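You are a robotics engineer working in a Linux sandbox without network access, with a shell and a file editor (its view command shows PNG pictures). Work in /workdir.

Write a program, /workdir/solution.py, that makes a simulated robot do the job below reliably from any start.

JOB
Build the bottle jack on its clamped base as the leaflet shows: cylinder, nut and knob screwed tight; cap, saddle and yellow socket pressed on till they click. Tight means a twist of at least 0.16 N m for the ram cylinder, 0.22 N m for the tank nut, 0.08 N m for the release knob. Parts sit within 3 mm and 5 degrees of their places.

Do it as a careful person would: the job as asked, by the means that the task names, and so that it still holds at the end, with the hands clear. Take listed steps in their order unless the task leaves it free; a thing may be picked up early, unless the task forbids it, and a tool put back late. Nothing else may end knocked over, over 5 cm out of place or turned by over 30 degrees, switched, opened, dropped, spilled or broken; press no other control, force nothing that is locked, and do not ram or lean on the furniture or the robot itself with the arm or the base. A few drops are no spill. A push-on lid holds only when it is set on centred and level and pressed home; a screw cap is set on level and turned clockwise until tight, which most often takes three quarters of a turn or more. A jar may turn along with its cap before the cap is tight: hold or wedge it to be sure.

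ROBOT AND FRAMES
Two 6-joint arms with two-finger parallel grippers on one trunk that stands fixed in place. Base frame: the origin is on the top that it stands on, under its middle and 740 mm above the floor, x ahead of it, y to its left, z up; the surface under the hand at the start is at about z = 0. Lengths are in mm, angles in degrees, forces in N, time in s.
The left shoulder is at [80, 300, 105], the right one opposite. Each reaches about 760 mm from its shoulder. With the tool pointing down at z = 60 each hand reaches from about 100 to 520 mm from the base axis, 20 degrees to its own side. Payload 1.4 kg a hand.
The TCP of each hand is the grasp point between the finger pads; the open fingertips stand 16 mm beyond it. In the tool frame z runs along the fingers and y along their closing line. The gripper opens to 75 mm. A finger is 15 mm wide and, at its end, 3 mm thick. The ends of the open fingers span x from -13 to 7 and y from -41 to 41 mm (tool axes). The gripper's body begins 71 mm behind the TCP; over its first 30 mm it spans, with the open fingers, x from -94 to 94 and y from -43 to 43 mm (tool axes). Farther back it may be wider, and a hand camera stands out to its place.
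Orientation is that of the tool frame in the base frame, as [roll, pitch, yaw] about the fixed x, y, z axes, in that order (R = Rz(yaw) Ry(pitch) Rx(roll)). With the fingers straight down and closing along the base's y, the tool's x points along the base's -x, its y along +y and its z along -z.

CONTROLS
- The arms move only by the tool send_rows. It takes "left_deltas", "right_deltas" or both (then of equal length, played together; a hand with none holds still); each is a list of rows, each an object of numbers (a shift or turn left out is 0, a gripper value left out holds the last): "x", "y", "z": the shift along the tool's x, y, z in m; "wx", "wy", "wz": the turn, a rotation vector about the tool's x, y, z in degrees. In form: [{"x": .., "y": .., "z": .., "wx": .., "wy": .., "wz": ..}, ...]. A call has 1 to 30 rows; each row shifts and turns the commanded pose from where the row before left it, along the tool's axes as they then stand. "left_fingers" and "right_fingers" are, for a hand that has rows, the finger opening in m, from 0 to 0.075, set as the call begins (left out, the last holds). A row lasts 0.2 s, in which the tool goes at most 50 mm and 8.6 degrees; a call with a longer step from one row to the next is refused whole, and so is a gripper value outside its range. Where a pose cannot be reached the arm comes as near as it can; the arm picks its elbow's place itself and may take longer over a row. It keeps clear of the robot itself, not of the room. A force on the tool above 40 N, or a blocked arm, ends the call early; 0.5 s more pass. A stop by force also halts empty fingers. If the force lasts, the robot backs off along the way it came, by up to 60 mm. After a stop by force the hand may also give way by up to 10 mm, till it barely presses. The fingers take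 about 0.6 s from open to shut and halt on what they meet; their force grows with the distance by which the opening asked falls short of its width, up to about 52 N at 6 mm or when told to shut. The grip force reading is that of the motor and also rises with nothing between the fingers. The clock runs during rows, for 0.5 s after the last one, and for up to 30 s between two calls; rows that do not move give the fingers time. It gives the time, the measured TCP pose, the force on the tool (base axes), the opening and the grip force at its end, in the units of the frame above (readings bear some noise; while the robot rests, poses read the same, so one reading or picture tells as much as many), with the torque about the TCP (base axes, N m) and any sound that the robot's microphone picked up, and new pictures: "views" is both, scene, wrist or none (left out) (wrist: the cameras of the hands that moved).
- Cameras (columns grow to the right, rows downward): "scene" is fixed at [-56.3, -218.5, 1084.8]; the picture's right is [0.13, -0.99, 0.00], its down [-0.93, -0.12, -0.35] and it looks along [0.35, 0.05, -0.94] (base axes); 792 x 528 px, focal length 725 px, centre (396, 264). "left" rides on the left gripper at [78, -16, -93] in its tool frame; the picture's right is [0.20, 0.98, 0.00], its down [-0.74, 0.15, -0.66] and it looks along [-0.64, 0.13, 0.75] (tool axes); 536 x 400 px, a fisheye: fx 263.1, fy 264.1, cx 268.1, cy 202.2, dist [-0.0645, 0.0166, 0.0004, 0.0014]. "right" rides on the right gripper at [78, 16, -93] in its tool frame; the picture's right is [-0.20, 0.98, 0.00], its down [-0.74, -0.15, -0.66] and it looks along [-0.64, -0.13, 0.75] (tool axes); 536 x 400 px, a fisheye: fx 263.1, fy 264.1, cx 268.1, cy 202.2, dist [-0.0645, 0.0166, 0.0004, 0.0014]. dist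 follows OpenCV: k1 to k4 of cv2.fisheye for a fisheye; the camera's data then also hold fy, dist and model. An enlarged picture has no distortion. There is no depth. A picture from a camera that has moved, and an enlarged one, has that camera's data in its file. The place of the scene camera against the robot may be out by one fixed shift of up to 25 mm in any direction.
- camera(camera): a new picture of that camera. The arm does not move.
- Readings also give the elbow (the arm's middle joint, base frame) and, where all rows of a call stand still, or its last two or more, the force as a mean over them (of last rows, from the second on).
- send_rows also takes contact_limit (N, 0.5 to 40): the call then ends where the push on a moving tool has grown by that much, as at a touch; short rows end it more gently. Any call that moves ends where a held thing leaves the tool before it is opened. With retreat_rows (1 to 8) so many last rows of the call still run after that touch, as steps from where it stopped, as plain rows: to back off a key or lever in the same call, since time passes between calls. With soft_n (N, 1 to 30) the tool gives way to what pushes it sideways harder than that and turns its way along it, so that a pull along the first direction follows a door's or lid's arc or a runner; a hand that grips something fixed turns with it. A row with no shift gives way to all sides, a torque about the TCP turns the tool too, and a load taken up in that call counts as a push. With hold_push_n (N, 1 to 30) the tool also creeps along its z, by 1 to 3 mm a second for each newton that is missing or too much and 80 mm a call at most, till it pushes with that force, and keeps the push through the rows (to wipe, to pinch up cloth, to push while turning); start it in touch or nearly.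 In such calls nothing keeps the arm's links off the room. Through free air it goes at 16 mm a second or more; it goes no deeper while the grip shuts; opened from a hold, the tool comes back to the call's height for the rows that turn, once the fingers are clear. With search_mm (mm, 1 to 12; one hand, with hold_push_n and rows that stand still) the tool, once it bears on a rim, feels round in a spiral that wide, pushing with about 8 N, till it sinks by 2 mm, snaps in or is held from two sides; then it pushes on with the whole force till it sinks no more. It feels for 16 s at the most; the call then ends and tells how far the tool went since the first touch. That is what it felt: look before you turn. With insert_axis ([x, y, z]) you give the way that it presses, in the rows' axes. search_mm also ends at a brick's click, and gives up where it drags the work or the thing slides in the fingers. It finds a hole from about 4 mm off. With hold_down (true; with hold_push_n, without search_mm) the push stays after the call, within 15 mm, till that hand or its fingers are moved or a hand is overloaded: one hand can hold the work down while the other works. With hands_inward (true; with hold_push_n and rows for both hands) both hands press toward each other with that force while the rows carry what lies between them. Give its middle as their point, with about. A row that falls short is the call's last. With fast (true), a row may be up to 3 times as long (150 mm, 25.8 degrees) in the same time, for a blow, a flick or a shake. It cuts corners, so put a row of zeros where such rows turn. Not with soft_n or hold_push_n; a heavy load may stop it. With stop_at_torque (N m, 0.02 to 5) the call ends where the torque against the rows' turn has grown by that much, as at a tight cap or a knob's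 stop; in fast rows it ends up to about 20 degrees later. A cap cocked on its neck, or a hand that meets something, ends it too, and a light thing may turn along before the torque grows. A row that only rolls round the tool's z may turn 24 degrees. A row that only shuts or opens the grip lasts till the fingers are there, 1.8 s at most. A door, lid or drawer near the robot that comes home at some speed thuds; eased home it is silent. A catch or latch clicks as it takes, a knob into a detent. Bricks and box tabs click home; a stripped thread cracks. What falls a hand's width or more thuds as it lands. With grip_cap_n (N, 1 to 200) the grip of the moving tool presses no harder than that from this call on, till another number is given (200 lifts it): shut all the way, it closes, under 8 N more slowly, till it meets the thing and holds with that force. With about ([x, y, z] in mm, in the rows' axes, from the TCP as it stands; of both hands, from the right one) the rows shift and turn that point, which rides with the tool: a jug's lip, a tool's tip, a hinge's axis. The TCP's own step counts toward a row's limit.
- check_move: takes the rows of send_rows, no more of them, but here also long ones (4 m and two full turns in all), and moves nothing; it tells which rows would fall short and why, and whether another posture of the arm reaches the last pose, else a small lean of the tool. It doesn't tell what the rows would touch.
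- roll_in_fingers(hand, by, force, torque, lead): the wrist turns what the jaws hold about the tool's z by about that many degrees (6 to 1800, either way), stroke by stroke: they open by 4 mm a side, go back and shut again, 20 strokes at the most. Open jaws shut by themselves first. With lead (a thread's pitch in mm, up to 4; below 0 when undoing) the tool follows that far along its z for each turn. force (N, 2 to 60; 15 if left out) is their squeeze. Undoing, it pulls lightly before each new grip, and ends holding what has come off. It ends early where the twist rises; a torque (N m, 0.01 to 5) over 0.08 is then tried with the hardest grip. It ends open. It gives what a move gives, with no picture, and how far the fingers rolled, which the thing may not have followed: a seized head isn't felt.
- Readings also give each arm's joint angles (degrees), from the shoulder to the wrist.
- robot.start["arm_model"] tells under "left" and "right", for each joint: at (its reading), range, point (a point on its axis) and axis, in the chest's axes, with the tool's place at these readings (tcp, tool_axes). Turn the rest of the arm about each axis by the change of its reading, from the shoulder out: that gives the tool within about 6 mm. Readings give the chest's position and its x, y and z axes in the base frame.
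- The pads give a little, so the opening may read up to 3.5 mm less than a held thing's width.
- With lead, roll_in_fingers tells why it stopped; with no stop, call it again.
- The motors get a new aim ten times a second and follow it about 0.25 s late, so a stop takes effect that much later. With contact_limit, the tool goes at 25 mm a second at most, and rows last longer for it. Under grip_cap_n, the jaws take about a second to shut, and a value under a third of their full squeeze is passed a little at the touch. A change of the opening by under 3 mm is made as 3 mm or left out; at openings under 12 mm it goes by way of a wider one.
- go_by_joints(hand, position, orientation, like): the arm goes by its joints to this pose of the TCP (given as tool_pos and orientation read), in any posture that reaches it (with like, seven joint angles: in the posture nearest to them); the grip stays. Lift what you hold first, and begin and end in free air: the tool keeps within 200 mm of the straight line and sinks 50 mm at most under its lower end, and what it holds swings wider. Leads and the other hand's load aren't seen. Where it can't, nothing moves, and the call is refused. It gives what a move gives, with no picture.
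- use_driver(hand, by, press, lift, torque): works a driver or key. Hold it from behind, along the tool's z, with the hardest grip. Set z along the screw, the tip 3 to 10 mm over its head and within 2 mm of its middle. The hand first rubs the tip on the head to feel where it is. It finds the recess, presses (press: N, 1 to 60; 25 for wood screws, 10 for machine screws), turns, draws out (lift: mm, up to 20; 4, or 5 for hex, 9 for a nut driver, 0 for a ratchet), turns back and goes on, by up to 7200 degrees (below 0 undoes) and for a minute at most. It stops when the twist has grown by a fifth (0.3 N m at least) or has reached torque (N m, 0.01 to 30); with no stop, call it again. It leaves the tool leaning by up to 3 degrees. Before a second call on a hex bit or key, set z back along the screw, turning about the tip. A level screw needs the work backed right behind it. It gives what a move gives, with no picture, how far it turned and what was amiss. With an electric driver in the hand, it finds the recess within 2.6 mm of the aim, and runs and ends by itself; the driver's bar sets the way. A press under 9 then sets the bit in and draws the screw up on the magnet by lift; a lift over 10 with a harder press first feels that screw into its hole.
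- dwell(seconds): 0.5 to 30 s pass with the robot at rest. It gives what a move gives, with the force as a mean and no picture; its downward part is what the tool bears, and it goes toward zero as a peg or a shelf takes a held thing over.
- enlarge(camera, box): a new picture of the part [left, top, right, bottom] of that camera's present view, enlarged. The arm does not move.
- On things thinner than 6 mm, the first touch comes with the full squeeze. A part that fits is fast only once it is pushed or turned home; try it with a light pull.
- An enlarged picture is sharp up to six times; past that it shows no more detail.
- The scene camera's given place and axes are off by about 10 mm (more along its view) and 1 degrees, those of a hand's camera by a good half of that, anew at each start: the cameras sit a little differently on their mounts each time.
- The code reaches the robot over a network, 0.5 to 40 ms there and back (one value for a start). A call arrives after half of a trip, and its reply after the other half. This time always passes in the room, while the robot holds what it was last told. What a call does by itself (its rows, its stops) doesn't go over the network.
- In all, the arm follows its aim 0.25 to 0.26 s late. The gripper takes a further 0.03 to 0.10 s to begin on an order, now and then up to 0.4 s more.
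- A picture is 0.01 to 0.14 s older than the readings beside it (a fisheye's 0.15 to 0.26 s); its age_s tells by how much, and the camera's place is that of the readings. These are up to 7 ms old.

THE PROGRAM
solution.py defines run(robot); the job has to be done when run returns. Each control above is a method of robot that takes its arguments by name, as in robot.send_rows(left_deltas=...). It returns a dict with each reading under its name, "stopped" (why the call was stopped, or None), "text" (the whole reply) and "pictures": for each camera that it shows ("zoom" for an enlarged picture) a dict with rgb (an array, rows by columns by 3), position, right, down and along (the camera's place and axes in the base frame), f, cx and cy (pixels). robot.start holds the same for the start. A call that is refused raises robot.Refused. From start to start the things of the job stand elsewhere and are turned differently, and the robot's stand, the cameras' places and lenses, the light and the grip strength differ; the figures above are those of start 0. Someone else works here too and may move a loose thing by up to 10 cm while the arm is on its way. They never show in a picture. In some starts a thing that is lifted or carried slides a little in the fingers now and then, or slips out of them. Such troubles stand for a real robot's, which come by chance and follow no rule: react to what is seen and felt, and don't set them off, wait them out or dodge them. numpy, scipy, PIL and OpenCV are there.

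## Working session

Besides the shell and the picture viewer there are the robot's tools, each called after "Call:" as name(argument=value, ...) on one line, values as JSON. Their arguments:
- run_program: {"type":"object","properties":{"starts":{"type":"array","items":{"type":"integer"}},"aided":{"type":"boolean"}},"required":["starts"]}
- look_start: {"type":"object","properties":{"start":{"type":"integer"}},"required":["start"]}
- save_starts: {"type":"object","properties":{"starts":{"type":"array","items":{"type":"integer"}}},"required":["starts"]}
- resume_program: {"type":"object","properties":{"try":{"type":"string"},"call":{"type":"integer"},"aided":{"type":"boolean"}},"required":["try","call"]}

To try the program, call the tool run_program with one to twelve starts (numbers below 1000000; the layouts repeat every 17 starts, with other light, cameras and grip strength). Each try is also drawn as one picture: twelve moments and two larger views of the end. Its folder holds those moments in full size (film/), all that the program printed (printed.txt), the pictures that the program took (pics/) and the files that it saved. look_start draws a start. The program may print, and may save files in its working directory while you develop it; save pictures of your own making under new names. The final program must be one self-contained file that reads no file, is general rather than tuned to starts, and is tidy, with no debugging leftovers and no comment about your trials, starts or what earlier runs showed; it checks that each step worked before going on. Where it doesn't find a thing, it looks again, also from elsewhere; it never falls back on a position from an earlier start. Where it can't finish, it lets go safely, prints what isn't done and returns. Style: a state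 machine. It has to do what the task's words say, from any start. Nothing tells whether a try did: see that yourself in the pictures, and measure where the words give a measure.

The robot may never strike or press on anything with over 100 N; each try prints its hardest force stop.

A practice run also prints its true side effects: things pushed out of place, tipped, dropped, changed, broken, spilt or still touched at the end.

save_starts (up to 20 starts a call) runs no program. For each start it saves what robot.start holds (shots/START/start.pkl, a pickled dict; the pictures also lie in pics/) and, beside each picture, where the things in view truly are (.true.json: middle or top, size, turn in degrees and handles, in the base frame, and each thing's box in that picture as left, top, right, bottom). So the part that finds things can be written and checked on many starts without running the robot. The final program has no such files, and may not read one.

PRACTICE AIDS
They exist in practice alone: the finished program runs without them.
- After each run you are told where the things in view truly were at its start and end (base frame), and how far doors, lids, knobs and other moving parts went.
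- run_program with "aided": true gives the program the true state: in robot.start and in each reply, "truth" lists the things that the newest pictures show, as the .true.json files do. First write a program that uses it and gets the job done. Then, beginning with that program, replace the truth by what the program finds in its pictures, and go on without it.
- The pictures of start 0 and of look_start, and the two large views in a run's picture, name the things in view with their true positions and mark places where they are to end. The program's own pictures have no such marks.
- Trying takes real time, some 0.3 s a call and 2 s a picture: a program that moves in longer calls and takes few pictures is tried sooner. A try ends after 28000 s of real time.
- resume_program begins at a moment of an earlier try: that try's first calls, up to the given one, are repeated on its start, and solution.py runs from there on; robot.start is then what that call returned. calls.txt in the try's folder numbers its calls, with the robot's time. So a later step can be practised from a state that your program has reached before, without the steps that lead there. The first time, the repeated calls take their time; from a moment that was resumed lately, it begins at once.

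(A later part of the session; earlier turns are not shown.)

```bash
cd /workdir; cat src/h_cell.py src/h_find.py
```

```text
# ---------------------------------------------------------------------------
# The work cell: robot, cameras and what is known of the things
# ---------------------------------------------------------------------------

WALL = Shape(Hull(box(-1500, 1500, 385, 600, 0, 1500).corners, [(0, 1), (2, 6)]))
LEAFLET_ROOM = Shape(prism([(90, 0), (600, 0), (600, 270), (235, 270)], -1500, 1500, frame=pose(R=Z_TO_X)))
PIXELS_PER_MM = 6.0
FREE_VIEW = unit((0, -0.36, 1))
FOOT_PLATES = Shape(*(box(x - 38, x + 38, y - 102, y + 102, 0, 3) for x, y, _ in ARM_FOOT.values()))
JACK_FRAME = np.array([(-75, -45, 0), (-75, -25, 25), (-45, 55, 0), (118, 55, 0), (148, -25, 25), (148, -45, 0),
                       (118, -65, 0), (-45, -65, 0), (92, 28, 90)])
KINDRED = ({"black", "steel", "white", "pale"}, {"tan", "pale"})


def resting(across, yaw=3.0):
    """How far a thing that rests on the table may be off."""
    return spreads(across, across, 0.3, 0.2, 0.2, yaw)


class Cell:
    def __init__(self, robot):
        self.robot, self.reply = robot, robot.start
        self.lenses = robot.start["pictures"]
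        mounts = {hand: inv(reading_pose(self.reply, hand)) @ camera_pose(self.lenses[hand]) for hand in HANDS}
        self.rig = Rig(dict(mounts, scene=camera_pose(self.lenses["scene"])))
        self.arms = {hand: Arm(self, hand) for hand in HANDS}
        self.things, self.built, self.clicked = {}, [], False
        self.absent, self.tried, self.scene_share = set(), [], 0.0
        self.chance = np.random.default_rng(0)

    def call(self, control, **arguments):
        try:
            self.reply = getattr(self.robot, control)(**arguments)
        except self.robot.Refused as why:
            raise Setback(f"the robot refused a move ({why})") from None
        for arm in self.arms.values():
            arm.note_reply()
        for sound in re.findall(r"snap|click|pop", " ".join(re.findall(r"heard:.*", self.reply["text"]))):
            self.clicked = sound != "pop"
        trace(self, control, arguments)  # dev
        return self.reply

    def missing(self):
        """The things that are still to be looked for."""
        accounted = {*self.things, *self.absent, *(arm.held for arm in self.arms.values())}
        return [name for name in COLOURS if name not in accounted]

    def unknown_height(self):
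        """The height up to which things may stand that have not been found."""
        return max([0] + [SHAPES[name].high[2] for name in self.missing() if name not in self.obstacles()])

    def obstacles(self):
        """Shape, pose and extra berth of all that the arms must keep off."""
        known = {name: (SHAPES[name], T, 8 if name == "leaflet" else 0) for name, T in self.things.items()}
        if "jack" in self.things:
            known["wall"] = WALL, self.things["jack"], 0
            known.setdefault("leaflet", (LEAFLET_ROOM, self.things["jack"], 0))
        return known

    # -- pictures ------------------------------------------------------------

    def stance(self, camera):
        return self.arms[camera].stance() if camera in HANDS else None

    def pixels(self, camera, X):
        """Where points of the camera's frame lie in its plain picture."""
        lens = self.lenses[camera]
        xy = X[:, :2] / np.maximum(X[:, 2:], 1.0)
        if lens.get("model") == "fisheye":
            r = np.linalg.norm(xy, axis=1, keepdims=True) + 1e-9
            angle = np.arctan(r)
            xy = xy / r * angle * np.polyval(np.r_[lens["dist"][::-1], 1], angle ** 2)
        return xy * (lens["f"], lens.get("fy", lens["f"])) + (lens["cx"], lens["cy"])

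    def shoot(self, camera, points=None):
        """An enlarged picture that takes in these points of the base frame, or the camera's free view."""
        size = np.array(self.lenses[camera]["rgb"].shape[1::-1])
        sharpest = math.inf
        if points is not None:
            X = apply(inv(self.rig.camera(self.stance(camera))), points)
            uv, sharpest = np.clip(self.pixels(camera, X), 0, size), PIXELS_PER_MM * max(X[:, 2].mean(), 50)
            middle, half = (uv.min(0) + uv.max(0)) / 2, np.maximum(np.ptp(uv, axis=0) / 2, size[1] / 13)
            frame = np.r_[np.maximum(middle - half, 0), np.minimum(middle + half, size)]
        else:
            frame = np.tile(size, 2) * ((0.2, 0.08, 0.8, 0.62) if camera in HANDS else (0, 0, 1, 1))
        picture = Picture(self.robot.enlarge(camera=camera, box=[int(v) for v in frame])["pictures"]["zoom"], sharpest)
        picture.camera, picture.stance = camera, None
        picture.robot = np.vstack([MAST] + [link_spheres(hand, arm.q)[0, :12] if hand == camera else arm.body()
                                            for hand, arm in self.arms.items()])
        if camera in HANDS:
            arm = self.arms[camera]
            q = joints_for(camera, picture.told @ inv(self.rig.mounts[camera]))
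            picture.stance = Stance(camera, q, arm.play, arm.load)
        return picture

    def cover(self, picture, ignore=()):
        """A test for which points of a picture's frame lie behind the robot or known things."""
        to_camera = inv(self.rig.camera(picture.stance))
        covers = [(SHAPES[name], inv(to_camera @ T), -0.3) for name, T in self.things.items() if name not in ignore]
        spheres = picture.robot[:0] if "robot" in ignore else picture.robot
        if "robot" not in ignore:
            covers.append((FOOT_PLATES, inv(to_camera), 0))
        if picture.camera in HANDS and "robot" not in ignore:
            arm, mount = self.arms[picture.camera], self.rig.mount(picture.camera)
            covers.append((hand_shape(round(arm.value("gripper_width"))), mount, 0.5))
            if arm.held is not None and arm.held not in ignore:
                covers.append((SHAPES[arm.held], inv(arm.grip) @ mount, 0.6))
        centres, radii = apply(to_camera, spheres[:, :3]), spheres[:, 3]
        in_view = picture.contains(picture.project(centres), -2 * picture.f * (radii / np.maximum(centres[:, 2], 1))[:, None])
        centres, radii = centres[in_view], radii[in_view]

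        def hidden(X):
            along = np.clip(unit(X) @ centres.T, 0, None)
            hit = (((centres ** 2).sum(1) - along ** 2 < radii ** 2) & (along < np.linalg.norm(X, axis=1)[:, None])).any(1)
            for shape, back, margin in covers:
                Y, eye = apply(back, X), back[:3, 3]
                near = np.linalg.norm(np.cross(unit(Y - eye), shape.middle - eye), axis=1) < shape.radius + 2
                if near.any():
                    hit[near] |= shape.hides(Y[near], eye, margin)
            return hit

        return hidden

    def viewpoints(self, arm, target, distances, slants):
        """Tool poses, clear of everything, from which the hand's camera sees a point beside its fingers."""
        looks = np.array([rot(EZ * turn) @ rot(EY * (180 - slant)) @ rot(EZ * roll) @ swing(FREE_VIEW, EZ)
                          for slant in slants for turn in range(0, 360, 30) for roll in range(0, 360, 30)])
        T = np.tile(np.eye(4), (len(distances), len(looks), 1, 1))
        T[..., :3, :3] = looks
        T[..., :3, 3] = target - np.array(distances)[:, None, None] * (looks @ FREE_VIEW)
        T = T.reshape(-1, 4, 4) @ inv(self.rig.mount(arm.hand))
        T = T[arm.margin(T) > 4]
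        return T[arm.clearance(T, arm.spheres()) > 30] if len(T) else T

    def go_to_first(self, arm, poses):
        """Take a hand to the first of these poses that it has a clear way to."""
        if len(poses):
            arm.other().park()
        for T in poses[:5]:
            path = arm.route(T)
            if path is not None:
                arm.follow(path)
                return True
        return False

    def look_at(self, target, distances, slants, name=None, shun=()):
        """Bring a hand's camera to where it has a point in plain view, away from shunned places; gives the hand."""
        options = []
        for arm in self.arms.values():
            poses = self.viewpoints(arm, target, distances, slants)
            if not len(poses):
                continue
            eyes = (poses @ self.rig.mount(arm.hand))[:, :3, 3]
            costs = (np.abs(arm.joints(poses) - arm.q).max(1) / 200 + np.linalg.norm(eyes - target, axis=1) / 150
                     + abs(norm(target - ARM_FOOT[arm.hand]) - 350) / 150 - unit(eyes - target)[:, 2])
            spots = target + np.vstack([np.eye(3), -np.eye(3)[:2]]) * (0.6 * SHAPES[name].radius if name else 5)
            X, E = np.repeat(spots, len(eyes), 0), np.tile(eyes, (len(spots), 1))
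            for other, T in self.things.items():
                if other != name:
                    costs += SHAPES[other].hides(apply(inv(T), X), apply(inv(T), E), 0).reshape(len(spots), -1).sum(0)
            for place in shun:
                costs += 3 * ramp(unit(eyes - target) @ unit(place - target), 0.6, 1)
            options.append((costs.min(), arm, poses[np.argsort(costs)]))
        for _, arm, poses in sorted(options, key=lambda option: option[0]):
            if self.go_to_first(arm, poses):
                return arm.hand
        return "scene"

    def eye(self, camera):
        return self.rig.camera(self.stance(camera))[:3, 3]

    def fit(self, picture, name, T, cov):
        """An unrefined fit of a thing that should be at T."""
        eye = self.rig.camera(picture.stance)
        guess, doubt = self.rig.expect_thing(picture.stance, T)
        return self.fit_in_view(picture, name, guess, 2 * doubt + both(eye).T @ cov @ both(eye))

    def fit_in_view(self, picture, name, guess, cov):
        colour = COLOURS[name]
        unlike = [other for other, its in dict(COLOURS, robot="black").items()
                  if its != colour and "any" not in (its, colour) and not any({its, colour} <= kin for kin in KINDRED)]
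        return Fit(picture, SHAPES[name], guess, cov, self.cover(picture, [name]), colour, self.cover(picture, [name] + unlike))

    def place(self, fit):
        """A fitted pose in the base frame."""
        return self.rig.camera(fit.picture.stance) @ fit.T

    def sight(self, camera, name, T, cov):
        """A thing's pose as one camera sees it, given where it should be; None if it is not there."""
        shape = SHAPES[name]
        spare = 3 + 2.5 * np.sqrt(cov.diagonal()[:3])
        picture = self.shoot(camera, apply(T, shape.corners) + unit((shape.corners - shape.middle) @ T[:3, :3].T) * spare)
        fit = self.fit(picture, name, T, cov)
        turns = (0, -12, 12, -24, 24) if name == "nut" and cov[5, 5] > 100 else (0,)
        fit.search([fit.guess @ spin(turn) for turn in turns], 2 + len(turns))
        log("sight", camera, name, fit.score, fit.fill, fit.share, twist_between(T, self.place(fit)), fit.tint)  # dev
        keep(picture, name, fit)  # dev
        return self.place(fit) if fit.good() else None

    def sight_held(self, arm, slide, pivot):
        """Measure how a hand holds its part, which may have slid (mm) and pivoted (degrees) between the pads."""
        shape, mount = SHAPES[arm.held], self.rig.mount(arm.hand)
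        corners = shape.corners + unit(shape.corners - shape.middle) * (2 + 1.5 * slide)
        picture = self.shoot(arm.hand, apply(arm.tool() @ arm.grip, corners))
        lever = both(mount).T @ twist_columns(np.eye(3), 4 * EZ, arm.grip[:3, 3])
        creep, down = 0.1 + slide * (0.1 if shape.glossy else 0.5), np.r_[arm.tool()[2, :3] * (1, 0, 1), 0, 0, 0]
        cov = lever @ (spreads(creep, 0.4, creep, 0.5, pivot, 0.5) + slide ** 2 * np.outer(down, down)) @ lever.T
        variants = [inv(mount) @ pose(4 * EZ, rot(EY * a)) @ pose(-4 * EZ) @ arm.grip
                    for a in sorted(range(-3 * int(pivot / 1.2), 3 * int(pivot / 1.2) + 1, 3), key=abs)]
        fit = self.fit_in_view(picture, arm.held, variants[0], cov).search(variants)
        log("held", arm.held, fit.score, fit.fill, fit.share, twist_between(arm.tool() @ arm.grip, arm.tool() @ mount @ fit.T), fit.tint)  # dev
        keep(picture, arm.held + "_held", fit)  # dev
        if fit.good():
            arm.grip = mount @ fit.T
        return fit.good()

    # -- calibration ---------------------------------------------------------

    def sight_fingers(self, arm):
        """Measure where the hand's camera sits against its fingers."""
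        opening = arm.value("gripper_width")
        picture = self.shoot(arm.hand, apply(arm.tool(), [(0, side * (opening / 2 + 22), z)
                                                           for side in (1, -1) for z in (28, -25)]))
        guess, cov = self.rig.prior(self.rig.expect_fingers, picture.stance)
        nearer = unit(guess[:3, 3]) * min(6.0, math.sqrt(cov[2, 2]))
        fit = Fit(picture, hand_shape(opening), guess, cov).search([shifted(guess, nearer * k) for k in (0, -1, 1)], 5)
        log("fingers", arm.hand, opening, fit.score, twist_between(guess, fit.T))  # dev
        if fit.score > 0.55:
            self.rig.learn(self.rig.expect_fingers, picture.stance, fit)
        return fit.score > 0.55

    def sight_jack(self, camera):
        """Measure a camera's pose against the jack's base, and learn from it."""
        picture = self.shoot(camera, apply(self.rig.jack(), JACK_FRAME))
        guess, cov = self.rig.prior(self.rig.expect_jack, picture.stance)
        cov = cov + spreads(1, 1, 1, 0.2, 0.2, 0.2)
        sight = unit(guess[:3, 3])
        depth, roll = math.sqrt(sight @ cov[:3, :3] @ sight), math.sqrt(sight @ cov[3:, 3:] @ sight)
        variants = [twisted(guess, np.r_[sight * a, sight * b]) for a in ((0, -12, 12) if depth > 6 else (0,))
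                    for b in ((0, -3.5, 3.5, -7, 7) if roll > 2 else (0,))]
        fit = Fit(picture, SHAPES["jack"], guess, cov, self.cover(picture, ["jack"])).search(variants)
        good = fit.score > 0.5 and fit.share > 0.25
        log("jack", camera, fit.score, fit.share, twist_between(guess, fit.T))  # dev
        keep(picture, "jack", fit)  # dev
        self.scene_share += good * fit.share * (camera == "scene")
        return self.learn_from(fit) if good else None

    def learn_from(self, fit):
        """Add a fit of the jack to the calibration; what is known of the things moves along with the jack."""
        before = self.rig.jack()
        self.rig.learn(self.rig.expect_jack, fit.picture.stance, fit)
        self.things = {name: self.rig.jack() @ inv(before) @ T for name, T in dict(self.things, jack=before).items()}
        return self.place(fit)

    def calibrate(self, arm):
        """Look at the fingers, then at the jack from the postures that tell most about the arm's errors."""
        def news(T):
            _, J, scatter = self.rig.expect_jack(Stance(arm.hand, arm.joints(T)))
            return np.linalg.slogdet(J @ self.rig.cov @ J.T + 3 * scatter)[1] - np.linalg.slogdet(scatter)[1]

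        openings, sightings = [25, 75], 0
        for _ in range(12):
            poses = self.viewpoints(arm, apply(self.rig.jack(), (36, 0, 20)), (280, 350, 430, 520), (15, 32, 48, 60))
< truncated lines 264-345 >
...r n in picture.size]), -1)
        covered = self.cell.cover(picture)(FAR * picture.ray(uv).reshape(-1, 3)).reshape(uv.shape[:2])
        return cv2.resize(cv2.dilate(covered.astype(np.uint8), np.ones((3, 3))), tuple(picture.size)) == 0

    def seeds(self, picture, name, free):
        """The middles of patches on the table that have a thing's colour and about its size."""
        shape, eye = SHAPES[name], self.cell.rig.camera(picture.stance)
        mask, middles = (picture.colours[COLOURS[name]] > 0.5) & free, []
        for u, v, w, h, area in cv2.connectedComponentsWithStats(mask.astype(np.uint8))[2][1:]:
            if area < 16 or picture.colours["green"][max(v - 4, 0):v + h + 4, max(u - 4, 0):u + w + 4].mean() < 0.1:
                continue
            middle = on_level(eye[:3, 3], apply(eye, picture.ray((u + w / 2, v + h / 2))), shape.middle[2])
            extent = picture.f * shape.radius / max(apply(inv(eye), middle)[2], 30)
            if in_reach(middle)[0] and 0.4 < math.hypot(w, h) / extent < 5 and area > 0.07 * extent ** 2:
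                middles.append(middle)
        return middles[:12]

    def silhouettes(self, picture, name, middle, doubt):
        """The poses of a thing near a point, each with how well its silhouette fits; the best first."""
        cell, shape = self.cell, SHAPES[name]
        eye = cell.rig.camera(picture.stance)
        poses = [shifted(T, on_level(eye[:3, 3], middle, apply(T, shape.middle)[2]) * (1, 1, 0)) for T in rest_poses(name)]
        fit = cell.fit(picture, name, poses[0], resting(doubt, 0.2))
        return [(score, levelled(name, eye @ T, eye[:3, 3])) for score, T in fit.colour_starts([inv(eye) @ T for T in poses])]

    def examine(self, camera, name, middle, doubt):
        """An enlarged picture, and fits of the ways in which a thing may rest near a point; the best first."""
        cell, shape, fits = self.cell, SHAPES[name], []
        picture = cell.shoot(camera, around(middle, 1.1 * shape.radius + 2 * doubt))
        starts, tried, eye = self.silhouettes(picture, name, middle, doubt), [], cell.rig.camera(picture.stance)
        starts = [T for score, T in starts if score > max(starts[0][0] - 0.2, 0.25)]
        if starts[4:]:
            by_edges = cell.fit(picture, name, starts[0], resting(2, 0.2)).edge_starts([inv(eye) @ T for T in starts], 2)
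            starts[1:1] = [eye @ T for _, T in by_edges]
        for T in starts:
            if len(tried) < 5 and all(norm(twist_between(T, U)[3:]) > 20 for U in tried):
                tried.append(T)
                fits.append(cell.fit(picture, name, T, resting(2 + shape.radius / 15, 8)).search(count=1))
        fits.sort(key=lambda fit: -fit.merit() - 0.06 * (cell.place(fit)[2, 2] > 0.9))
        for fit in fits[:1]:  # dev
            log("examine", camera, name, cell.place(fit)[:3, 3], [(round(f.score, 2), round(f.fill, 2), round(f.share, 2), round(angle_between(cell.place(f)[:3, 2], EZ))) for f in fits])  # dev
            keep(picture, name + "_x", fit)  # dev
        return picture, fits

    @staticmethod
    def convincing(name, fit):
        needed = {"jack": 1.0, "ram": 0.95, "plunger": 0.95, "cylinder": 1.0}.get(name, 1.15)
        sharp = fit.good() if name in (*PARTS, "jack") else fit.score > 0.54
        return sharp and fit.share > (0.8 if name in PARTS else 0.5) and fit.score + fit.fill > needed

    def scan(self, picture, names):
        """Put on record those of these things that a picture shows."""
        cell, free = self.cell, self.uncovered(picture)
        for name in names:
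            if name == "leaflet":
                self.find_leaflet(picture, free)
            elif not self.find_on_holder(picture, name) and (name not in HOLDERS or self.empty_holders[name] > 1):
                self.find_on_table(picture, name, free)
            if name in cell.things:
                log("found", name, cell.things[name][:3, 3], heading(cell.things[name][:3, 0]))  # dev
                free = self.uncovered(picture)

    def find_leaflet(self, picture, free):
        """Try the leaflet's rim at every place between jack and wall; no table may show within it."""
        cell, shape, jack, options = self.cell, SHAPES["leaflet"], self.cell.rig.jack(), []
        view, rim = inv(cell.rig.camera(picture.stance)) @ jack, shape.rows[::7]
        places = np.array([(x, y, 0) for x in range(-520, 521, 8) for y in range(140, 340, 8)])
        shrink = int(np.clip(6 * picture.f / norm(apply(view, (0, 240, 130))), 2, 8))
        maps, table = picture.direction_maps(shrink), picture.colours["green"] * free
        for turn in range(-15, 16, 3):
            X, inner = (apply(view, apply(spin(turn), points) + places[:, None])
                        for points in (rim[:, :3], 0.9 * rim[:, :3] + 0.1 * rim[:, :3].mean(0)))
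            seen = picture.contains(picture.project(X), 9)
            uv, within = (np.clip(picture.project(Y), 0, picture.size - 10).astype(int) for Y in (X, inner))
            seen &= free[uv[..., 1], uv[..., 0]]
            support = maps[picture.map_cells(uv, picture.edge_normals(X, rim[:, 3:6] @ (view @ spin(turn))[:3, :3].T), shrink)]
            scores = (seen * (support - 0.04 - 0.5 * table[within[..., 1], within[..., 0]])).mean(1)
            options.append((scores.max(), jack @ pose(places[scores.argmax()]) @ spin(turn)))
        fits = [cell.fit(picture, "leaflet", T, resting(8, 2)).refine((8, 6, 4, 2.5, 1.5, 1))
                for _, T in sorted(options, key=lambda option: -option[0])[:4]]
        best = max(fits, key=lambda fit: fit.score * fit.share)
        log("leaflet", best.score, best.share, max(o[0] for o in options), cell.place(best)[:3, 3])  # dev
        keep(picture, "leaflet", best)  # dev
        if best.score > 0.6 and best.share > (0.18 if best.score > 0.85 else 0.5):
            T = cell.place(best)
            cell.things["leaflet"] = pose(on_level(cell.eye(picture.camera), T[:3, 3], 0)) @ spin(heading(T[:3, 0]))

    def find_on_holder(self, picture, name):
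        cell, (holder, place) = self.cell, HOLDERS.get(name, (None, None))
        if holder not in cell.things:
            return False
        T = cell.things[holder] @ pose(place)
        fit = cell.fit(picture, name, T, resting(3))
        fit.samples(fit.guess)
        if fit.share < 0.5 or self.is_refuted(name, T):
            return False
        seen = cell.sight(picture.camera, name, T, resting(3))
        if seen is None:
            self.empty_holders[name] += 1
        else:
            cell.things[name] = pose(on_level(cell.eye(picture.camera), seen[:3, 3], T[2, 3]), T[:3, :3])
        return seen is not None

    def find_on_table(self, picture, name, free):
        cell, shape = self.cell, SHAPES[name]
        options = [self.silhouettes(picture, name, seed, shape.radius / 3)[0] for seed in self.seeds(picture, name, free)]
        options = [(score, T) for score, T in options if not self.is_refuted(name, T)]
        least = 0.4 if COLOURS[name] == "steel" else 0.5
        for score, T in sorted(options, key=lambda option: -option[0])[:2]:
            if score < least:
                break
            _, fits = self.examine(picture.camera, name, apply(T, shape.middle), 2 + shape.radius / 10)
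            if not fits or not in_reach(cell.place(fits[0])[:3, 3])[0]:
                continue
            T, worth = levelled(name, cell.place(fits[0]), cell.eye(picture.camera)), fits[0].score + fits[0].fill
            if not self.convincing(name, fits[0]):
                if worth > self.hints.get(name, [0.78])[0] and name in PARTS:
                    self.hints[name] = worth, T
            else:
                cell.things[name] = T
                if name == "jack":
                    cell.rig.x[:3] = cell.rig.mean[:3] = T[0, 3], T[1, 3], heading(T[:3, 0])
                    cell.learn_from(fits[0])
                return True
        return False

    def sought(self):
        """What to look for; nothing else can be placed before the jack."""
        return self.cell.missing() if "jack" in self.cell.things else ["jack"]

    def search(self, centre, span, looks):
        """Look around a point, with the scene camera and then from place to place, till what is sought is found."""
        cell, eyes, self.hints = self.cell, [], {}
        wanted = 1 / (1 + (np.linalg.norm(TABLE_GRID - centre, axis=1) / span) ** 4)
        for k in range(looks):
            for shape, T, _ in cell.obstacles().values():
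                if shape in (SHAPES["leaflet"], WALL):
                    wanted *= ~shape.hides(apply(inv(T), TABLE_GRID), apply(inv(T), 100 * EZ), 25)
            target = TABLE_GRID[((cdist(TABLE_GRID, TABLE_GRID) < 170) @ wanted * np.sqrt(wanted)).argmax()]
            if k == 0:
                picture = cell.shoot("scene", around(centre, 1.8 * span) * (1, 1, 0.25))
            else:
                camera = cell.look_at(target, (380, 470, 560), (12, 30, 45), shun=eyes[-3:])
                picture = cell.shoot(camera, None if camera in HANDS else around(target, 220))
                eyes.append(cell.eye(camera))
            keep_wide(cell, picture)  # dev
            self.recheck(picture)
            names = self.sought()
            self.empty_holders.update(names * (k > 3))
            self.scan(picture, names)
            X = apply(inv(cell.rig.camera(picture.stance)), TABLE_GRID)
            seen = picture.contains(picture.project(X), 25) & ~cell.cover(picture)(X)
            wanted *= 1 - 0.9 * seen * ramp(picture.f / np.maximum(X[:, 2], 1), 0.3, 0.6)
            wanted *= 1 - 0.5 * (k > 0) * (np.linalg.norm(TABLE_GRID - target, axis=1) < 170)
            for name in [name for name in self.hints if name not in cell.things and k > 1]:
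                cell.things[name] = self.hints.pop(name)[1]
                self.locate(name)
            if all(name in cell.things for name in names):
                return True
        return False

    def strike(self, name):
        """Take a thing off the record, so that it is sought anew."""
        if name in self.cell.things:
            self.last_seen[name] = self.cell.things.pop(name)

    def recheck(self, picture):
        """Strike the loose things that a picture shows to be gone."""
        cell = self.cell
        for name in [name for name in cell.things if name not in ("jack", "leaflet", *HOLDERS, *cell.built)]:
            fit = cell.fit(picture, name, cell.things[name], resting(5))
            fit.samples(fit.guess)
            if fit.share > 0.9 and fit.extent > 6 and fit.in_sight() > 0.9 and fit.colour_starts([fit.guess])[0][0] < 0.2:
                log("gone", name)  # dev
                for gone in [name] + [part for part in HOLDERS if HOLDERS[part][0] == name and part not in cell.built]:
                    self.strike(gone)

    def judge(self, name, T, pictures):
        """How well a pose explains several pictures, and that pose refined on them."""
        cell, merits = self.cell, []
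        level = is_level(name, T)
        for k, picture in enumerate(pictures * (1 if level else 2)):
            turn = 12 if k < len(pictures) else 3
            fit = cell.fit(picture, name, T, resting(2.5, 5) if level else spreads(2, 2, 2, turn, turn, turn)).search(count=1)
            merits.append(fit.merit() + 0.3 * right_way_round(name, fit) if fit.share > 0.15 else 0.5)
            if fit.good() or not level:
                T = levelled(name, cell.place(fit), cell.rig.camera(picture.stance)[:3, 3]) if level else cell.place(fit)
        handicap = 0.0 if level and T[2, 2] > 0.99 else 0.05 if level else 0.1
        return np.mean(merits[-len(pictures):]) - handicap, T

    def leaning_poses(self, name, pictures, middles):
        """Poses of any tilt that fit a thing's silhouettes, at the point where its sight lines meet."""
        cell, shape = self.cell, SHAPES[name]
        eyes = [cell.rig.camera(picture.stance) for picture in pictures]
        across = [np.eye(3) - np.outer(*[unit(middle - eye[:3, 3])] * 2) * 0.999 for eye, middle in zip(eyes, middles)]
        middle = np.linalg.solve(sum(across), sum(A @ m for A, m in zip(across, middles)))
        turns = [rot(EZ * turn) @ rot(EY * tilt) @ rot(EZ * roll) for tilt in range(0, 91 if name in EITHER_WAY else 181, 18)
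                 for turn in np.linspace(0, 360, 1 + int(19 * math.sin(math.radians(tilt))), endpoint=False)
                 for roll in {"socket": range(0, 360, 30), "nut": (0, 20, 40)}.get(name, (0,))]
        poses = [pose(middle - R @ shape.heart, R) for R in turns]
        scores = np.zeros(len(poses))
        for picture, eye in zip(pictures, eyes):
            fit = cell.fit(picture, name, poses[0], resting(1))
            scores += [sum(score for score, _ in fit.colour_starts([U]) + 2 * fit.edge_starts([U], 1)) for U in inv(eye) @ poses]
        return [poses[k] for k in np.argsort(-scores)[:10]]

    def locate(self, name):
        """Settle a thing's pose on close views from different sides; False if it is not there."""
        cell, shape = self.cell, SHAPES[name]
        ranked, pictures, middles, eyes = [(0, cell.things[name])], [], [], []
        for k in range(4):
            middle = apply(ranked[0][1], shape.middle)
            camera = cell.look_at(middle, np.array([170, 230, 300, 400]) + shape.radius, (32, 45, 57), name, eyes)
            if camera == "scene" and any(picture.camera == camera for picture in pictures):
                break
            picture, fits = self.examine(camera, name, middle, 13)
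            pictures.append(picture)
            eyes.append(cell.eye(camera))
            middles.append(apply(cell.place(fits[0]), shape.heart) if fits else middle)
            poses = [T for _, T in ranked[:5]] + [cell.place(fit) for fit in fits]
            ranked = sorted((self.judge(name, T, pictures) for T in poses), key=lambda r: -r[0])
            if k > 0 and fits and ranked[0][0] < (0.75 if name in HOLDERS else 1.0):
                ranked += [self.judge(name, T, pictures) for T in self.leaning_poses(name, pictures[-2:], middles[-2:])]
                ranked.sort(key=lambda r: -r[0])
            ranked = [r for i, r in enumerate(ranked) if all(differ(name, r[1], T) for _, T in ranked[:i])]
            log("locate", name, camera, [(round(float(m), 2), T[:3, 3].round().tolist(), round(angle_between(T[:3, 2], EZ))) for m, T in ranked[:4]])  # dev
            keep(picture, name + "_loc", cell.fit(picture, name, ranked[0][1], resting(1)))  # dev
            lead = ranked[0][0] - (ranked[1][0] if ranked[1:] else 0)
            if k > 0 and (ranked[0][0] < 0.35 or ranked[0][0] > 0.6 and lead > 0.045):
                break
        self.strike(name)
        if ranked[0][0] > 0.55:
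            cell.things[name] = ranked[0][1]
        else:
            self.refuted.append((name, apply(self.last_seen[name], shape.middle)))
            self.empty_holders[name] += 2
        return name in cell.things
```

```bash
cd /workdir; cat src/l_job.py src/k_work.py
```

```text
# ---------------------------------------------------------------------------
# The state machine. Each state does its step and names the next one; a step
# that does not work out raises a Setback, which leads to `recover`.
# ---------------------------------------------------------------------------

PATIENCE = 12      # setbacks or fresh starts for one part


@contextlib.contextmanager
def excused():
    """Report a setback and go on."""
    try:
        yield
    except Setback as why:
        print(why)


class Job:
    def __init__(self, robot):
        self.cell = Cell(robot)
        self.finder = Finder(self.cell)
        self.name, self.legs, self.seat, self.tight, self.failed = None, [], None, False, None
        self.setbacks, self.starts = collections.Counter(), collections.Counter()

    def run(self, state):
        while state is not None:
            log("STATE", state.__name__, self.name)  # dev
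            try:
                state = state()
            except (Setback, np.linalg.LinAlgError) as why:
                print(f"{state.__name__}: {why}")
                log("SETBACK", state.__name__, why)  # dev
                self.failed = self.failed if state == self.recover else state
                self.setbacks[self.name] += 1
                state = self.recover if self.setbacks[self.name] < PATIENCE else self.finish

    def park(self):
        for arm in self.cell.arms.values():
            arm.park()

    def wake(self):
        for arm in self.cell.arms.values():
            arm.rise(300)
        self.park()
        return self.find_jack

    def find_jack(self):
        if "jack" not in self.cell.things and not self.finder.search(380 * EX, 330, 10):
            raise Setback("the jack's base is not to be seen")
        self.cell.sight_jack("scene")
        return self.calibrate

    def calibrate(self):
        for arm in self.cell.arms.values():
            if not self.cell.calibrate(arm):
                raise Setback(f"the {arm.hand} hand's camera does not see the jack's base")
        return self.survey

    def survey(self):
        self.park()
        self.finder.search(self.cell.rig.jack()[:3, 3], 380, 14)
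        self.cell.absent = set(self.cell.missing())
        return self.next_part

    def next_part(self):
        self.name = next((name for name in PARTS if name not in self.cell.built), None)
        self.legs, self.tight, self.cell.clicked, self.cell.tried = [], False, False, []
        snapshot(self.cell, str(self.name))  # dev
        return self.locate if self.name else self.finish

    def from_seat(self, T):
        """How far a pose lies beside and above the seat of the part in hand."""
        x, y, z = apply(inv(self.cell.rig.jack()), T[:3, 3]) - PARTS[self.name].seat
        return math.hypot(x, y), z

    def locate(self):
        cell, name = self.cell, self.name
        self.starts[name] += 1
        if self.starts[name] > PATIENCE:
            return self.finish
        cell.absent.discard(name)
        self.finder.recheck(cell.shoot("scene", np.vstack([around(T[:3, 3], 90) for T in cell.things.values()])))
        return self.plan if not cell.missing() and self.finder.locate(name) else self.seek

    def seek(self):
        """Look for what has been moved or dropped: first near its last place, then all over."""
        cell, finder = self.cell, self.finder
        for name in cell.missing():
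            if name in cell.missing() and name in finder.last_seen:
                finder.search(finder.last_seen[name][:3, 3] * (1, 1, 0), 140, 5)
        if self.name in cell.missing():
            finder.search(cell.rig.jack()[:3, 3], 420, 10)
        for name in set(cell.missing()) - {self.name}:
            cell.things[name] = finder.last_seen[name]
        if self.name in cell.missing():
            self.setbacks[self.name] += 2
            finder.refuted.clear()
            raise Setback(f"the {self.name} is not to be seen")
        return self.locate

    def plan(self):
        self.legs, worth = plan_legs(self.cell, self.name, makeshift=False)
        if worth < -10:
            self.legs, _ = max((self.legs, worth), plan_legs(self.cell, self.name, makeshift=True), key=lambda plan: plan[1])
        if not self.legs:
            raise Setback(f"no hand can get at the {self.name}")
        self.cell.tried += [hold.tool() for hold in self.legs[0]]
        return self.take

    def take(self):
        cell, hold = self.cell, self.legs[0][0]
        take(cell, self.name, hold)
        self.tight = False
        self.finder.refuted.clear()
        if hold.sweep:
            self.seat = find_seat(cell, hold.arm.hand, self.name)
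            return self.fasten
        lift(cell, hold.arm, hold.lift)
        return self.carry

    def carry(self):
        hold = self.legs[0][1]
        if self.legs[1:]:
            set_down(self.cell, hold)
            return self.locate
        self.cell.clicked = False
        self.seat = set_on(self.cell, self.name, hold)
        return self.fasten

    def fasten(self):
        part, (taken, hold) = PARTS[self.name], self.legs[0]
        if part.pitch:
            screw(hold.arm, self.seat, hold.sweep, 0 if taken.sweep else 360 * part.stop / part.pitch - 180)
            self.tight = True
        elif part.clicks:
            click(self.cell, hold.arm, self.seat)
        let_go(self.cell, hold.arm)
        return self.check

    def check(self):
        """See that the part sits right. If it does not, or is not fastened yet, it is taken again."""
        cell, name, seen = self.cell, self.name, False
        fastened = self.tight if PARTS[name].pitch else cell.clicked or not PARTS[name].clicks
        for off in find_on_seat(cell, name, self.legs[0][1].arm.hand if self.legs else None):
            seen = True
            if not fastened:
                break
            if sits_right(name, off):
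                cell.built.append(name)
                return self.next_part
        self.starts[name] += 1
        if seen:
            return self.plan if self.starts[name] <= PATIENCE else self.finish
        self.finder.strike(name)
        return self.locate

    def recover(self):
        """Free the hands, whatever has happened, and take the step up again."""
        cell, name = self.cell, self.name
        cell.call("dwell", seconds=1)
        if name is None:
            return self.failed
        for arm in cell.arms.values():
            if arm.held and not arm.grips(name):
                self.finder.last_seen[name], self.finder.empty_holders[name] = arm.tool() @ arm.grip, 2
                arm.held, arm.load = None, 0.0
            elif arm.held and self.failed == self.fasten and PARTS[name].pitch:
                let_go(cell, arm)
            elif arm.held:
                beside, above = self.from_seat(arm.tool() @ arm.grip)
                if beside < 20 and above < PARTS[name].clear + 6:
                    lift(cell, arm, PARTS[name].clear + 6 - above)
                return self.carry if self.setbacks[name] % 2 else self.put_aside
            if arm.room() < 12:
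                arm.jaws(max(arm.value("gripper_width"), jaw_opening(name, arm.width)))
                arm.withdraw()
        last = cell.things.get(name, self.finder.last_seen.get(name))
        if last is not None and self.from_seat(last)[0] < 40:
            return self.check
        if self.failed == self.take and self.setbacks[name] % 2 == 0:
            self.finder.strike(name)
        return self.locate

    def put_aside(self):
        set_down(self.cell, plan_aside(self.cell, self.legs[0][1].arm))
        return self.review

    def review(self):
        """A part that will not go on may be held up by a loose one that has left its seat."""
        under = PARTS[self.name].over
        if not under or any(sits_right(under, off) for off in find_on_seat(self.cell, under)):
            return self.locate
        self.cell.built.remove(under)
        return self.next_part

    def finish(self):
        """Leave nothing in the hands, get them clear, and say what is left to do."""
        cell = self.cell
        for arm in cell.arms.values():
            with excused():
                if arm.held and self.from_seat(arm.tool() @ arm.grip)[0] > 20:
                    self.put_aside()
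            with excused():
                if arm.held:
                    sink(arm, np.eye(4))
            with excused():
                if arm.held:
                    let_go(cell, arm)
            with excused():
                arm.park()
        left = [name for name in PARTS if name not in cell.built]
        print("Not done: " + ", ".join(left) if left else "The jack is built.")


# ---------------------------------------------------------------------------
# Handling: take a part, set it on its seat, fasten it, let go
# ---------------------------------------------------------------------------

def close_on(arm, name):
    """Shut the fingers on a part; if they meet its wider foot, try again a little higher."""
    part = PARTS[name]
    for _ in range(4):
        width = arm.jaws(0, part.squeeze)
        arm.forget_lag(1)
        if arm.grips(name):
            return
        arm.jaws(jaw_opening(name, arm.width))
        if width < arm.width:
            break
        arm.settle(raised(arm.tool(), 1.5), 0.6)
    raise Setback(f"the fingers did not close on the {name}")


def take(cell, name, hold):
    """Look at a part from close by and grip it."""
    arm, level = hold.arm, is_level(name, hold.part)
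    arm.other().park()
    arm.width = hold.width
    arm.jaws(hold.opening(name))
    arm.travel(backed_off(hold.tool(), hold.way))
    for share, doubt in ((0.4, 5.0), (0.0, 1.5)):
        seen = cell.sight(arm.hand, name, hold.part, resting(doubt) + spreads(0, 0, 1.5, 2, 2, 0) * (not level))
        if seen is None:
            raise Setback(f"the {name} is not where it was")
        hold.part = cell.things[name] = seen
        if share:
            arm.settle(backed_off(hold.tool(), hold.way), tolerance=4, tries=2)
        arm.line(backed_off(hold.tool(), hold.way * share + unit(hold.way) * 2), step=8, lead=0.5)
    arm.settle(hold.tool())
    close_on(arm, name)
    seen = cell.sight(arm.hand, name, hold.part, spreads(1, 1, 0.3, 0.7, 0.7, 3))
    arm.held, arm.grip = name, inv(arm.tool()) @ (hold.part if seen is None else seen)
    del cell.things[name]


def lift(cell, arm, height):
    """Take over the held part's weight and draw it straight up."""
    start = arm.tool()
    arm.load = PARTS[arm.held].mass
    arm.press(start, 0)
    for level in [*np.linspace(0, height + 6, 6 if height > 20 else 2)[1:], height + 6, height + 6]:
        if (arm.tool() - start)[2, 3] < height:
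            arm.nudge(raised(start, level), arm.grip[:3, 3])
    watch_grip(cell, arm, 1.5)


def watch_grip(cell, arm, doubt):
    """Make sure that the hand still has its part, and measure how far that has slid."""
    if not arm.grips(arm.held):
        raise Setback(f"the {arm.held} has left the fingers")
    if not cell.sight_held(arm, doubt, doubt):
        cell.sight_held(arm, 5, 8)


def find_seat(cell, camera, name):
    """The part's seat as a camera sees it from where it is."""
    part = PARTS[name]
    jack = cell.sight_jack(camera)
    jack = cell.rig.jack() if jack is None else jack
    seat = jack @ pose(part.seat)
    if part.onto != "jack":
        under = jack @ pose(PARTS[part.onto].seat)
        seen = cell.sight(camera, part.onto, under, spreads(0.5, 0.5, 0.3, 0.2, 0.2, 0.1))
        top = SHAPES[part.onto].high * EZ
        off = np.zeros(3) if seen is None else (apply(seen, top) - apply(under, top)) * (1, 1, 0)
        seat = shifted(seat, off * (norm(off) < 4))
    return seat


def find_on_seat(cell, name, camera=None):
    """Look for a part at its seat, from one side after another; gives how far it is off at each sighting."""
    part, eyes = PARTS[name], []
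    cell.things.setdefault(name, cell.rig.jack() @ pose(part.seat))
    for _ in range(3):
        if eyes or camera is None:
            camera = cell.look_at(apply(cell.things[name], SHAPES[name].middle), (220, 280, 350), (45, 57, 68), name, eyes)
        eyes.append(cell.eye(camera))
        jack = cell.sight_jack(camera)
        seat = (cell.rig.jack() if jack is None else jack) @ pose(part.seat)
        seen = cell.sight(camera, name, raised(seat, part.stop / 2), spreads(0.7, 0.7, 4, 2, 2, 12))
        if seen is not None:
            cell.things[name] = cell.rig.jack() @ pose(part.seat) @ inv(seat) @ seen
            log("CHECK", name, twist_between(seat, seen))  # dev
            yield twist_between(seat, seen)


def sits_right(name, off):
    """Whether a part is home, as far as the eye can tell. A catch that has taken leaves it no other place."""
    if PARTS[name].clicks:
        return norm(off[:3]) < 5 and norm(off[3:6 if name == "socket" else 5]) < 7
    return norm(off[:3] * (0.75, 0.75, 1)) < 2.3 and norm(off[3:5]) < 4


def tool_over(arm, seat, height):
    """The tool pose that puts the held part straight over its seat, at about the tool's present heading."""
    lying = inv(seat) @ arm.tool() @ arm.grip
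    turn = 0.0 if arm.held == "socket" else heading(lying[:3, 0])
    return seat @ pose(height * EZ) @ spin(turn) @ inv(arm.grip)


def height_over(arm, seat):
    return (inv(seat) @ arm.tool() @ arm.grip)[2, 3]


def lower(arm, seat, height, step):
    """Bring the held part down its seat's axis, correcting its course at each step."""
    while True:
        now = height_over(arm, seat)
        arm.nudge(tool_over(arm, seat, max(height, now - step)), arm.grip[:3, 3])
        if now - step <= height:
            return


def steer_in(cell, arm, seat, fine):
    """Guide the held part into the mouth of its fit, a millimetre at a time."""
    for _ in range(24):
        off = (inv(seat) @ arm.tool() @ arm.grip)[:3, 3]
        if off[2] < fine - 3 or arm.push() > 3.5:
            break
        astray = norm(off[:2]) > 0.6 and fine < off[2] < fine + 2.5
        arm.nudge(tool_over(arm, seat, off[2] - 1.3 * (not astray)), arm.grip[:3, 3])
    log("entered", off, (inv(cell.rig.jack()) @ seat)[:3, 3])  # dev


def sink(arm, seat):
    """Let the held part down along whatever guides it, till it rests."""
    for _ in range(40):
        height = height_over(arm, seat)
        if arm.push() > FRICTION or height < -8:
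            return
        arm.line(raised(arm.tool(), -np.clip(height / 3, 2, 10)), 6, lead=np.array([0.8, 0.8, 1, 1, 1, 1]))


def wiggle(arm, seat, radius):
    """Rub the held part round on the rim that it rests on, so that it finds its fit."""
    middle = tool_over(arm, seat, height_over(arm, seat))
    angles = np.linspace(0, 4 * math.pi, 25)
    radii = radius * np.minimum(1.4 * np.sin(angles / 4), 1)
    aims = [arm.aim_for(shifted(middle, (r * math.cos(a), r * math.sin(a), 0)), 2.5) for a, r in zip(angles, radii)]
    arm.send(glide(arm.aim, aims[0], 6) + aims[1:])
    arm.press(tool_over(arm, seat, height_over(arm, seat)), 0)


def set_on(cell, name, hold):
    """Carry the held part over its seat and let it down into it; gives the seat as seen."""
    arm, part = hold.arm, PARTS[name]
    arm.travel(raised(hold.tool(), hold.lift))
    watch_grip(cell, arm, 2.5)
    seat = find_seat(cell, arm.hand, name)
    ends = np.array([tool_over(arm, seat, height) for height in (8 * (name == "seal"), part.clear + 8)])
    if arm.margin(ends).min() < -1 or arm.clearance(ends, hand_spheres(arm.width)).min() < -1.5:
        raise Setback(f"the {name} has slid too far in the fingers")
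    lower(arm, seat, part.clear + 8, 10)
    lower(arm, seat, (part.fine if part.onto == "jack" else part.clear) + 5, 20)
    watch_grip(cell, arm, 0.7)
    seat = find_seat(cell, arm.hand, name)
    if height_over(arm, seat) > part.fine + 9:
        lower(arm, seat, part.fine + 5, 7)
    steer_in(cell, arm, seat, part.fine)
    for radius in (2, 3, 4, 5.5, 7, 4, None) if name == "ram" else (2, 3, 4, 3, None):
        sink(arm, seat)
        cell.sight_held(arm, 1, 1)
        tips = -apply(inv(arm.grip), 16 * EZ)[2] * (name == "seal")
        log("stalled", (inv(seat) @ arm.tool() @ arm.grip)[:3, 3], tips)  # dev
        if height_over(arm, seat) < max(part.stop, tips) + max(2, part.fine / 12):
            return seat
        if radius:
            wiggle(arm, seat, radius)
    raise Setback(f"the {name} does not go onto its seat")


def set_down(cell, hold):
    """Carry the held part to a free place on the table and leave it there."""
    arm = hold.arm
    arm.travel(raised(hold.tool(), hold.lift))
    watch_grip(cell, arm, 2.5)
    for height in (12, 7, 4, *np.arange(2.5, -12, -1.5)):
        arm.nudge(raised(tool_over(arm, hold.part, 0), height), arm.grip[:3, 3])
        if height < 5 and arm.push() > 4:
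            break
    let_go(cell, arm)


def screw(arm, seat, sweep, free):
    """Turn the held part clockwise, stroke by stroke, till it has twice taken well over its torque.

    After the first `free` degrees it goes in short steps, and the torque is read after each.
    """
    name, part = arm.held, PARTS[arm.held]
    sweep -= sweep % (360 // part.yaws)
    arm.load, height = 0.0, height_over(arm, seat)
    height = max(height, part.stop if height > part.stop - 2 else 0)
    home, tight = tool_over(arm, seat, 0), 0

    def turned(angles):
        return [seat @ spin(-a) @ inv(seat) @ raised(home, max(height - part.pitch * a / 360, 0)) for a in angles]

    for _ in range(int((part.stop / part.pitch + 3) * 360 / sweep)):
        angle = 0
        while angle < sweep and tight < 2:
            angles = steps(angle, min(max(free, angle + (7.5 if tight else 15)), sweep), 6)
            aims = [arm.aim_for(T, 2.5) for T in turned(angles)]
            arm.send(glide(arm.aim, aims[0], 6) * int(angle == 0) + aims[1:], rest=0)
            angle = angles[-1]
            tight += arm.twist() > part.torque + 0.05 and arm.twist(5) > part.torque + 0.11
        log("stroke", height, height_over(arm, seat), arm.twist(), angle, free)  # dev
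        arm.relax()
        arm.jaws(jaw_opening(name, arm.width))
        height, free = height - part.pitch * angle / 360, free - angle
        aims = [arm.aim_for(raised(T, 0.5)) for T in turned(steps(angle, 0, 7.5))]
        arm.send(glide(arm.aim, aims[1], 6) + aims[2:], rest=1)
        if tight == 2:
            return
        arm.settle(turned([0])[0], 1.4, 3)
        close_on(arm, name)
    raise Setback(f"the {name} does not get tight")


def steps(start, end, step):
    return np.linspace(start, end, math.ceil(abs(end - start) / step) + 1)


def click(cell, arm, seat):
    """Press the held part straight down, harder and harder, till it is heard to snap on."""
    for force in range(6, 33, 2):
        if cell.clicked:
            return
        arm.press(tool_over(arm, seat, height_over(arm, seat)), force)
    raise Setback(f"the {arm.held} does not click")


def let_go(cell, arm):
    """Leave the held part where it rests, and draw the hand back."""
    name = arm.held
    arm.load = 0.0
    arm.relax()
    cell.things[name] = arm.tool() @ arm.grip
    arm.jaws(jaw_opening(name, arm.width))
    arm.held = None
    arm.withdraw()
```

```bash
cd /workdir; sed -n 255,276p src/h_cell.py; sed -n 1,75p src/h_find.py
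```

```text
    def calibrate(self, arm):
        """Look at the fingers, then at the jack from the postures that tell most about the arm's errors."""
        def news(T):
            _, J, scatter = self.rig.expect_jack(Stance(arm.hand, arm.joints(T)))
            return np.linalg.slogdet(J @ self.rig.cov @ J.T + 3 * scatter)[1] - np.linalg.slogdet(scatter)[1]

        openings, sightings = [25, 75], 0
        for _ in range(12):
            poses = self.viewpoints(arm, apply(self.rig.jack(), (36, 0, 20)), (280, 350, 430, 520), (15, 32, 48, 60))
            poses = sorted(self.chance.permutation(poses)[:12], key=news, reverse=True)
            if not self.go_to_first(arm, poses):
                continue
            if openings and arm.jaws(openings[0]) and self.sight_fingers(arm):
                openings.pop(0)
            sightings += self.sight_jack(arm.hand) is not None
            if self.scene_share < 0.8:
                self.sight_jack("scene")
            if sightings >= 5 and not openings:
                break
        return sightings >= 2


# ---------------------------------------------------------------------------
# Finding things: by colour and silhouette first, then by their edges
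# ---------------------------------------------------------------------------

def in_reach(points):
    points = np.atleast_2d(points)
    return (cdist(points[:, :2], [foot[:2] for foot in ARM_FOOT.values()]).min(1) < 760) & (points[:, 0] > -120)


def around(middle, radius):
    return middle + radius * unit(list(itertools.product((-1, 0, 1), repeat=3)))


def on_level(eye, toward, height):
    """Where the sight line from an eye toward a point comes down to a height."""
    return eye + (toward - eye) * (height - eye[2]) / min(toward[2] - eye[2], -1e-6)


def levelled(name, T, eye):
    """The nearest pose, along the sight line, in which a thing can rest on the table or on its holder."""
    ways = [laid(name, tilt, 0) for tilt in (0, *TILTS.get(name, ()))] + ([pose(HOLDERS[name][1])] if name in HOLDERS else [])
    U = min(ways, key=lambda U: angle_between(T[2, :3], U[2, :3]) + abs(T[2, 3] - U[2, 3]) / 100)
    return pose(on_level(eye, T[:3, 3], U[2, 3]), swing(T[:3, :3] @ U[2, :3], EZ) @ T[:3, :3])


def is_level(name, T):
    off = twist_between(T, levelled(name, T, T[:3, 3] + FAR * EZ))
    return abs(off[2]) < 4 and norm(off[3:]) < 3


def differ(name, A, B):
    """Whether two poses of a thing can be told apart."""
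    middle = SHAPES[name].middle
    turn = norm(twist_between(A, B)[3:]) if name == "socket" else angle_between(A[:3, 2], B[:3, 2])
    return norm(apply(A, middle) - apply(B, middle)) > 5 or 15 < turn < (165 if name in EITHER_WAY else 360)


def right_way_round(name, fit):
    """How clearly the fit of a cup-shaped part shows the bore in its foot, or none in its top."""
    if name not in BLIND_BORES:
        return 0.0
    picture, (radius, _, height), bore = fit.picture, fit.shape.high, BLIND_BORES[name]
    facing = unit(inv(fit.T)[:3, 3] - fit.shape.middle)[2]
    spokes = np.array([spin(angle)[:3, 0] for angle in range(0, 360, 8)])
    reach, rims = math.ceil((radius - bore) / 8 * fit.extent / fit.shape.radius), []
    for r in (bore, (bore + radius) / 2):
        X = apply(fit.T, r * spokes + height * (facing > 0) * EZ)
        normals = picture.edge_normals(X, np.cross(EZ, spokes) @ fit.T[:3, :3].T)
        rims.append(picture.edge_profiles(picture.project(X), normals, reach)[0].max(1).mean())
    return (0.2 - rims[0] + rims[1]) * np.sign(facing) * ramp(abs(facing), 0.2, 0.55) * ramp(fit.score, 0.35, 0.55)


TABLE_GRID = np.array([(x, y, 10.0) for x in range(-100, 830, 40) for y in range(-1040, 1041, 40)])
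TABLE_GRID = TABLE_GRID[in_reach(TABLE_GRID)]


class Finder:
    def __init__(self, cell):
        self.cell = cell
        self.empty_holders = collections.Counter()
        self.hints, self.last_seen, self.refuted = {}, {}, []

    def is_refuted(self, name, T):
        """Whether a closer look has already shown that a thing is not at this place."""
        return any(other == name and norm(apply(T, SHAPES[name].middle) - middle) < 20 for other, middle in self.refuted)

    def uncovered(self, picture):
        """The pixels that show neither the robot nor a known thing."""
        uv = np.stack(np.meshgrid(*[np.arange(2, n, 4) for n in picture.size]), -1)
        covered = self.cell.cover(picture)(FAR * picture.ray(uv).reshape(-1, 3)).reshape(uv.shape[:2])
        return cv2.resize(cv2.dilate(covered.astype(np.uint8), np.ones((3, 3))), tuple(picture.size)) == 0

    def seeds(self, picture, name, free):
        """The middles of patches on the table that have a thing's colour and about its size."""
        shape, eye = SHAPES[name], self.cell.rig.camera(picture.stance)
```

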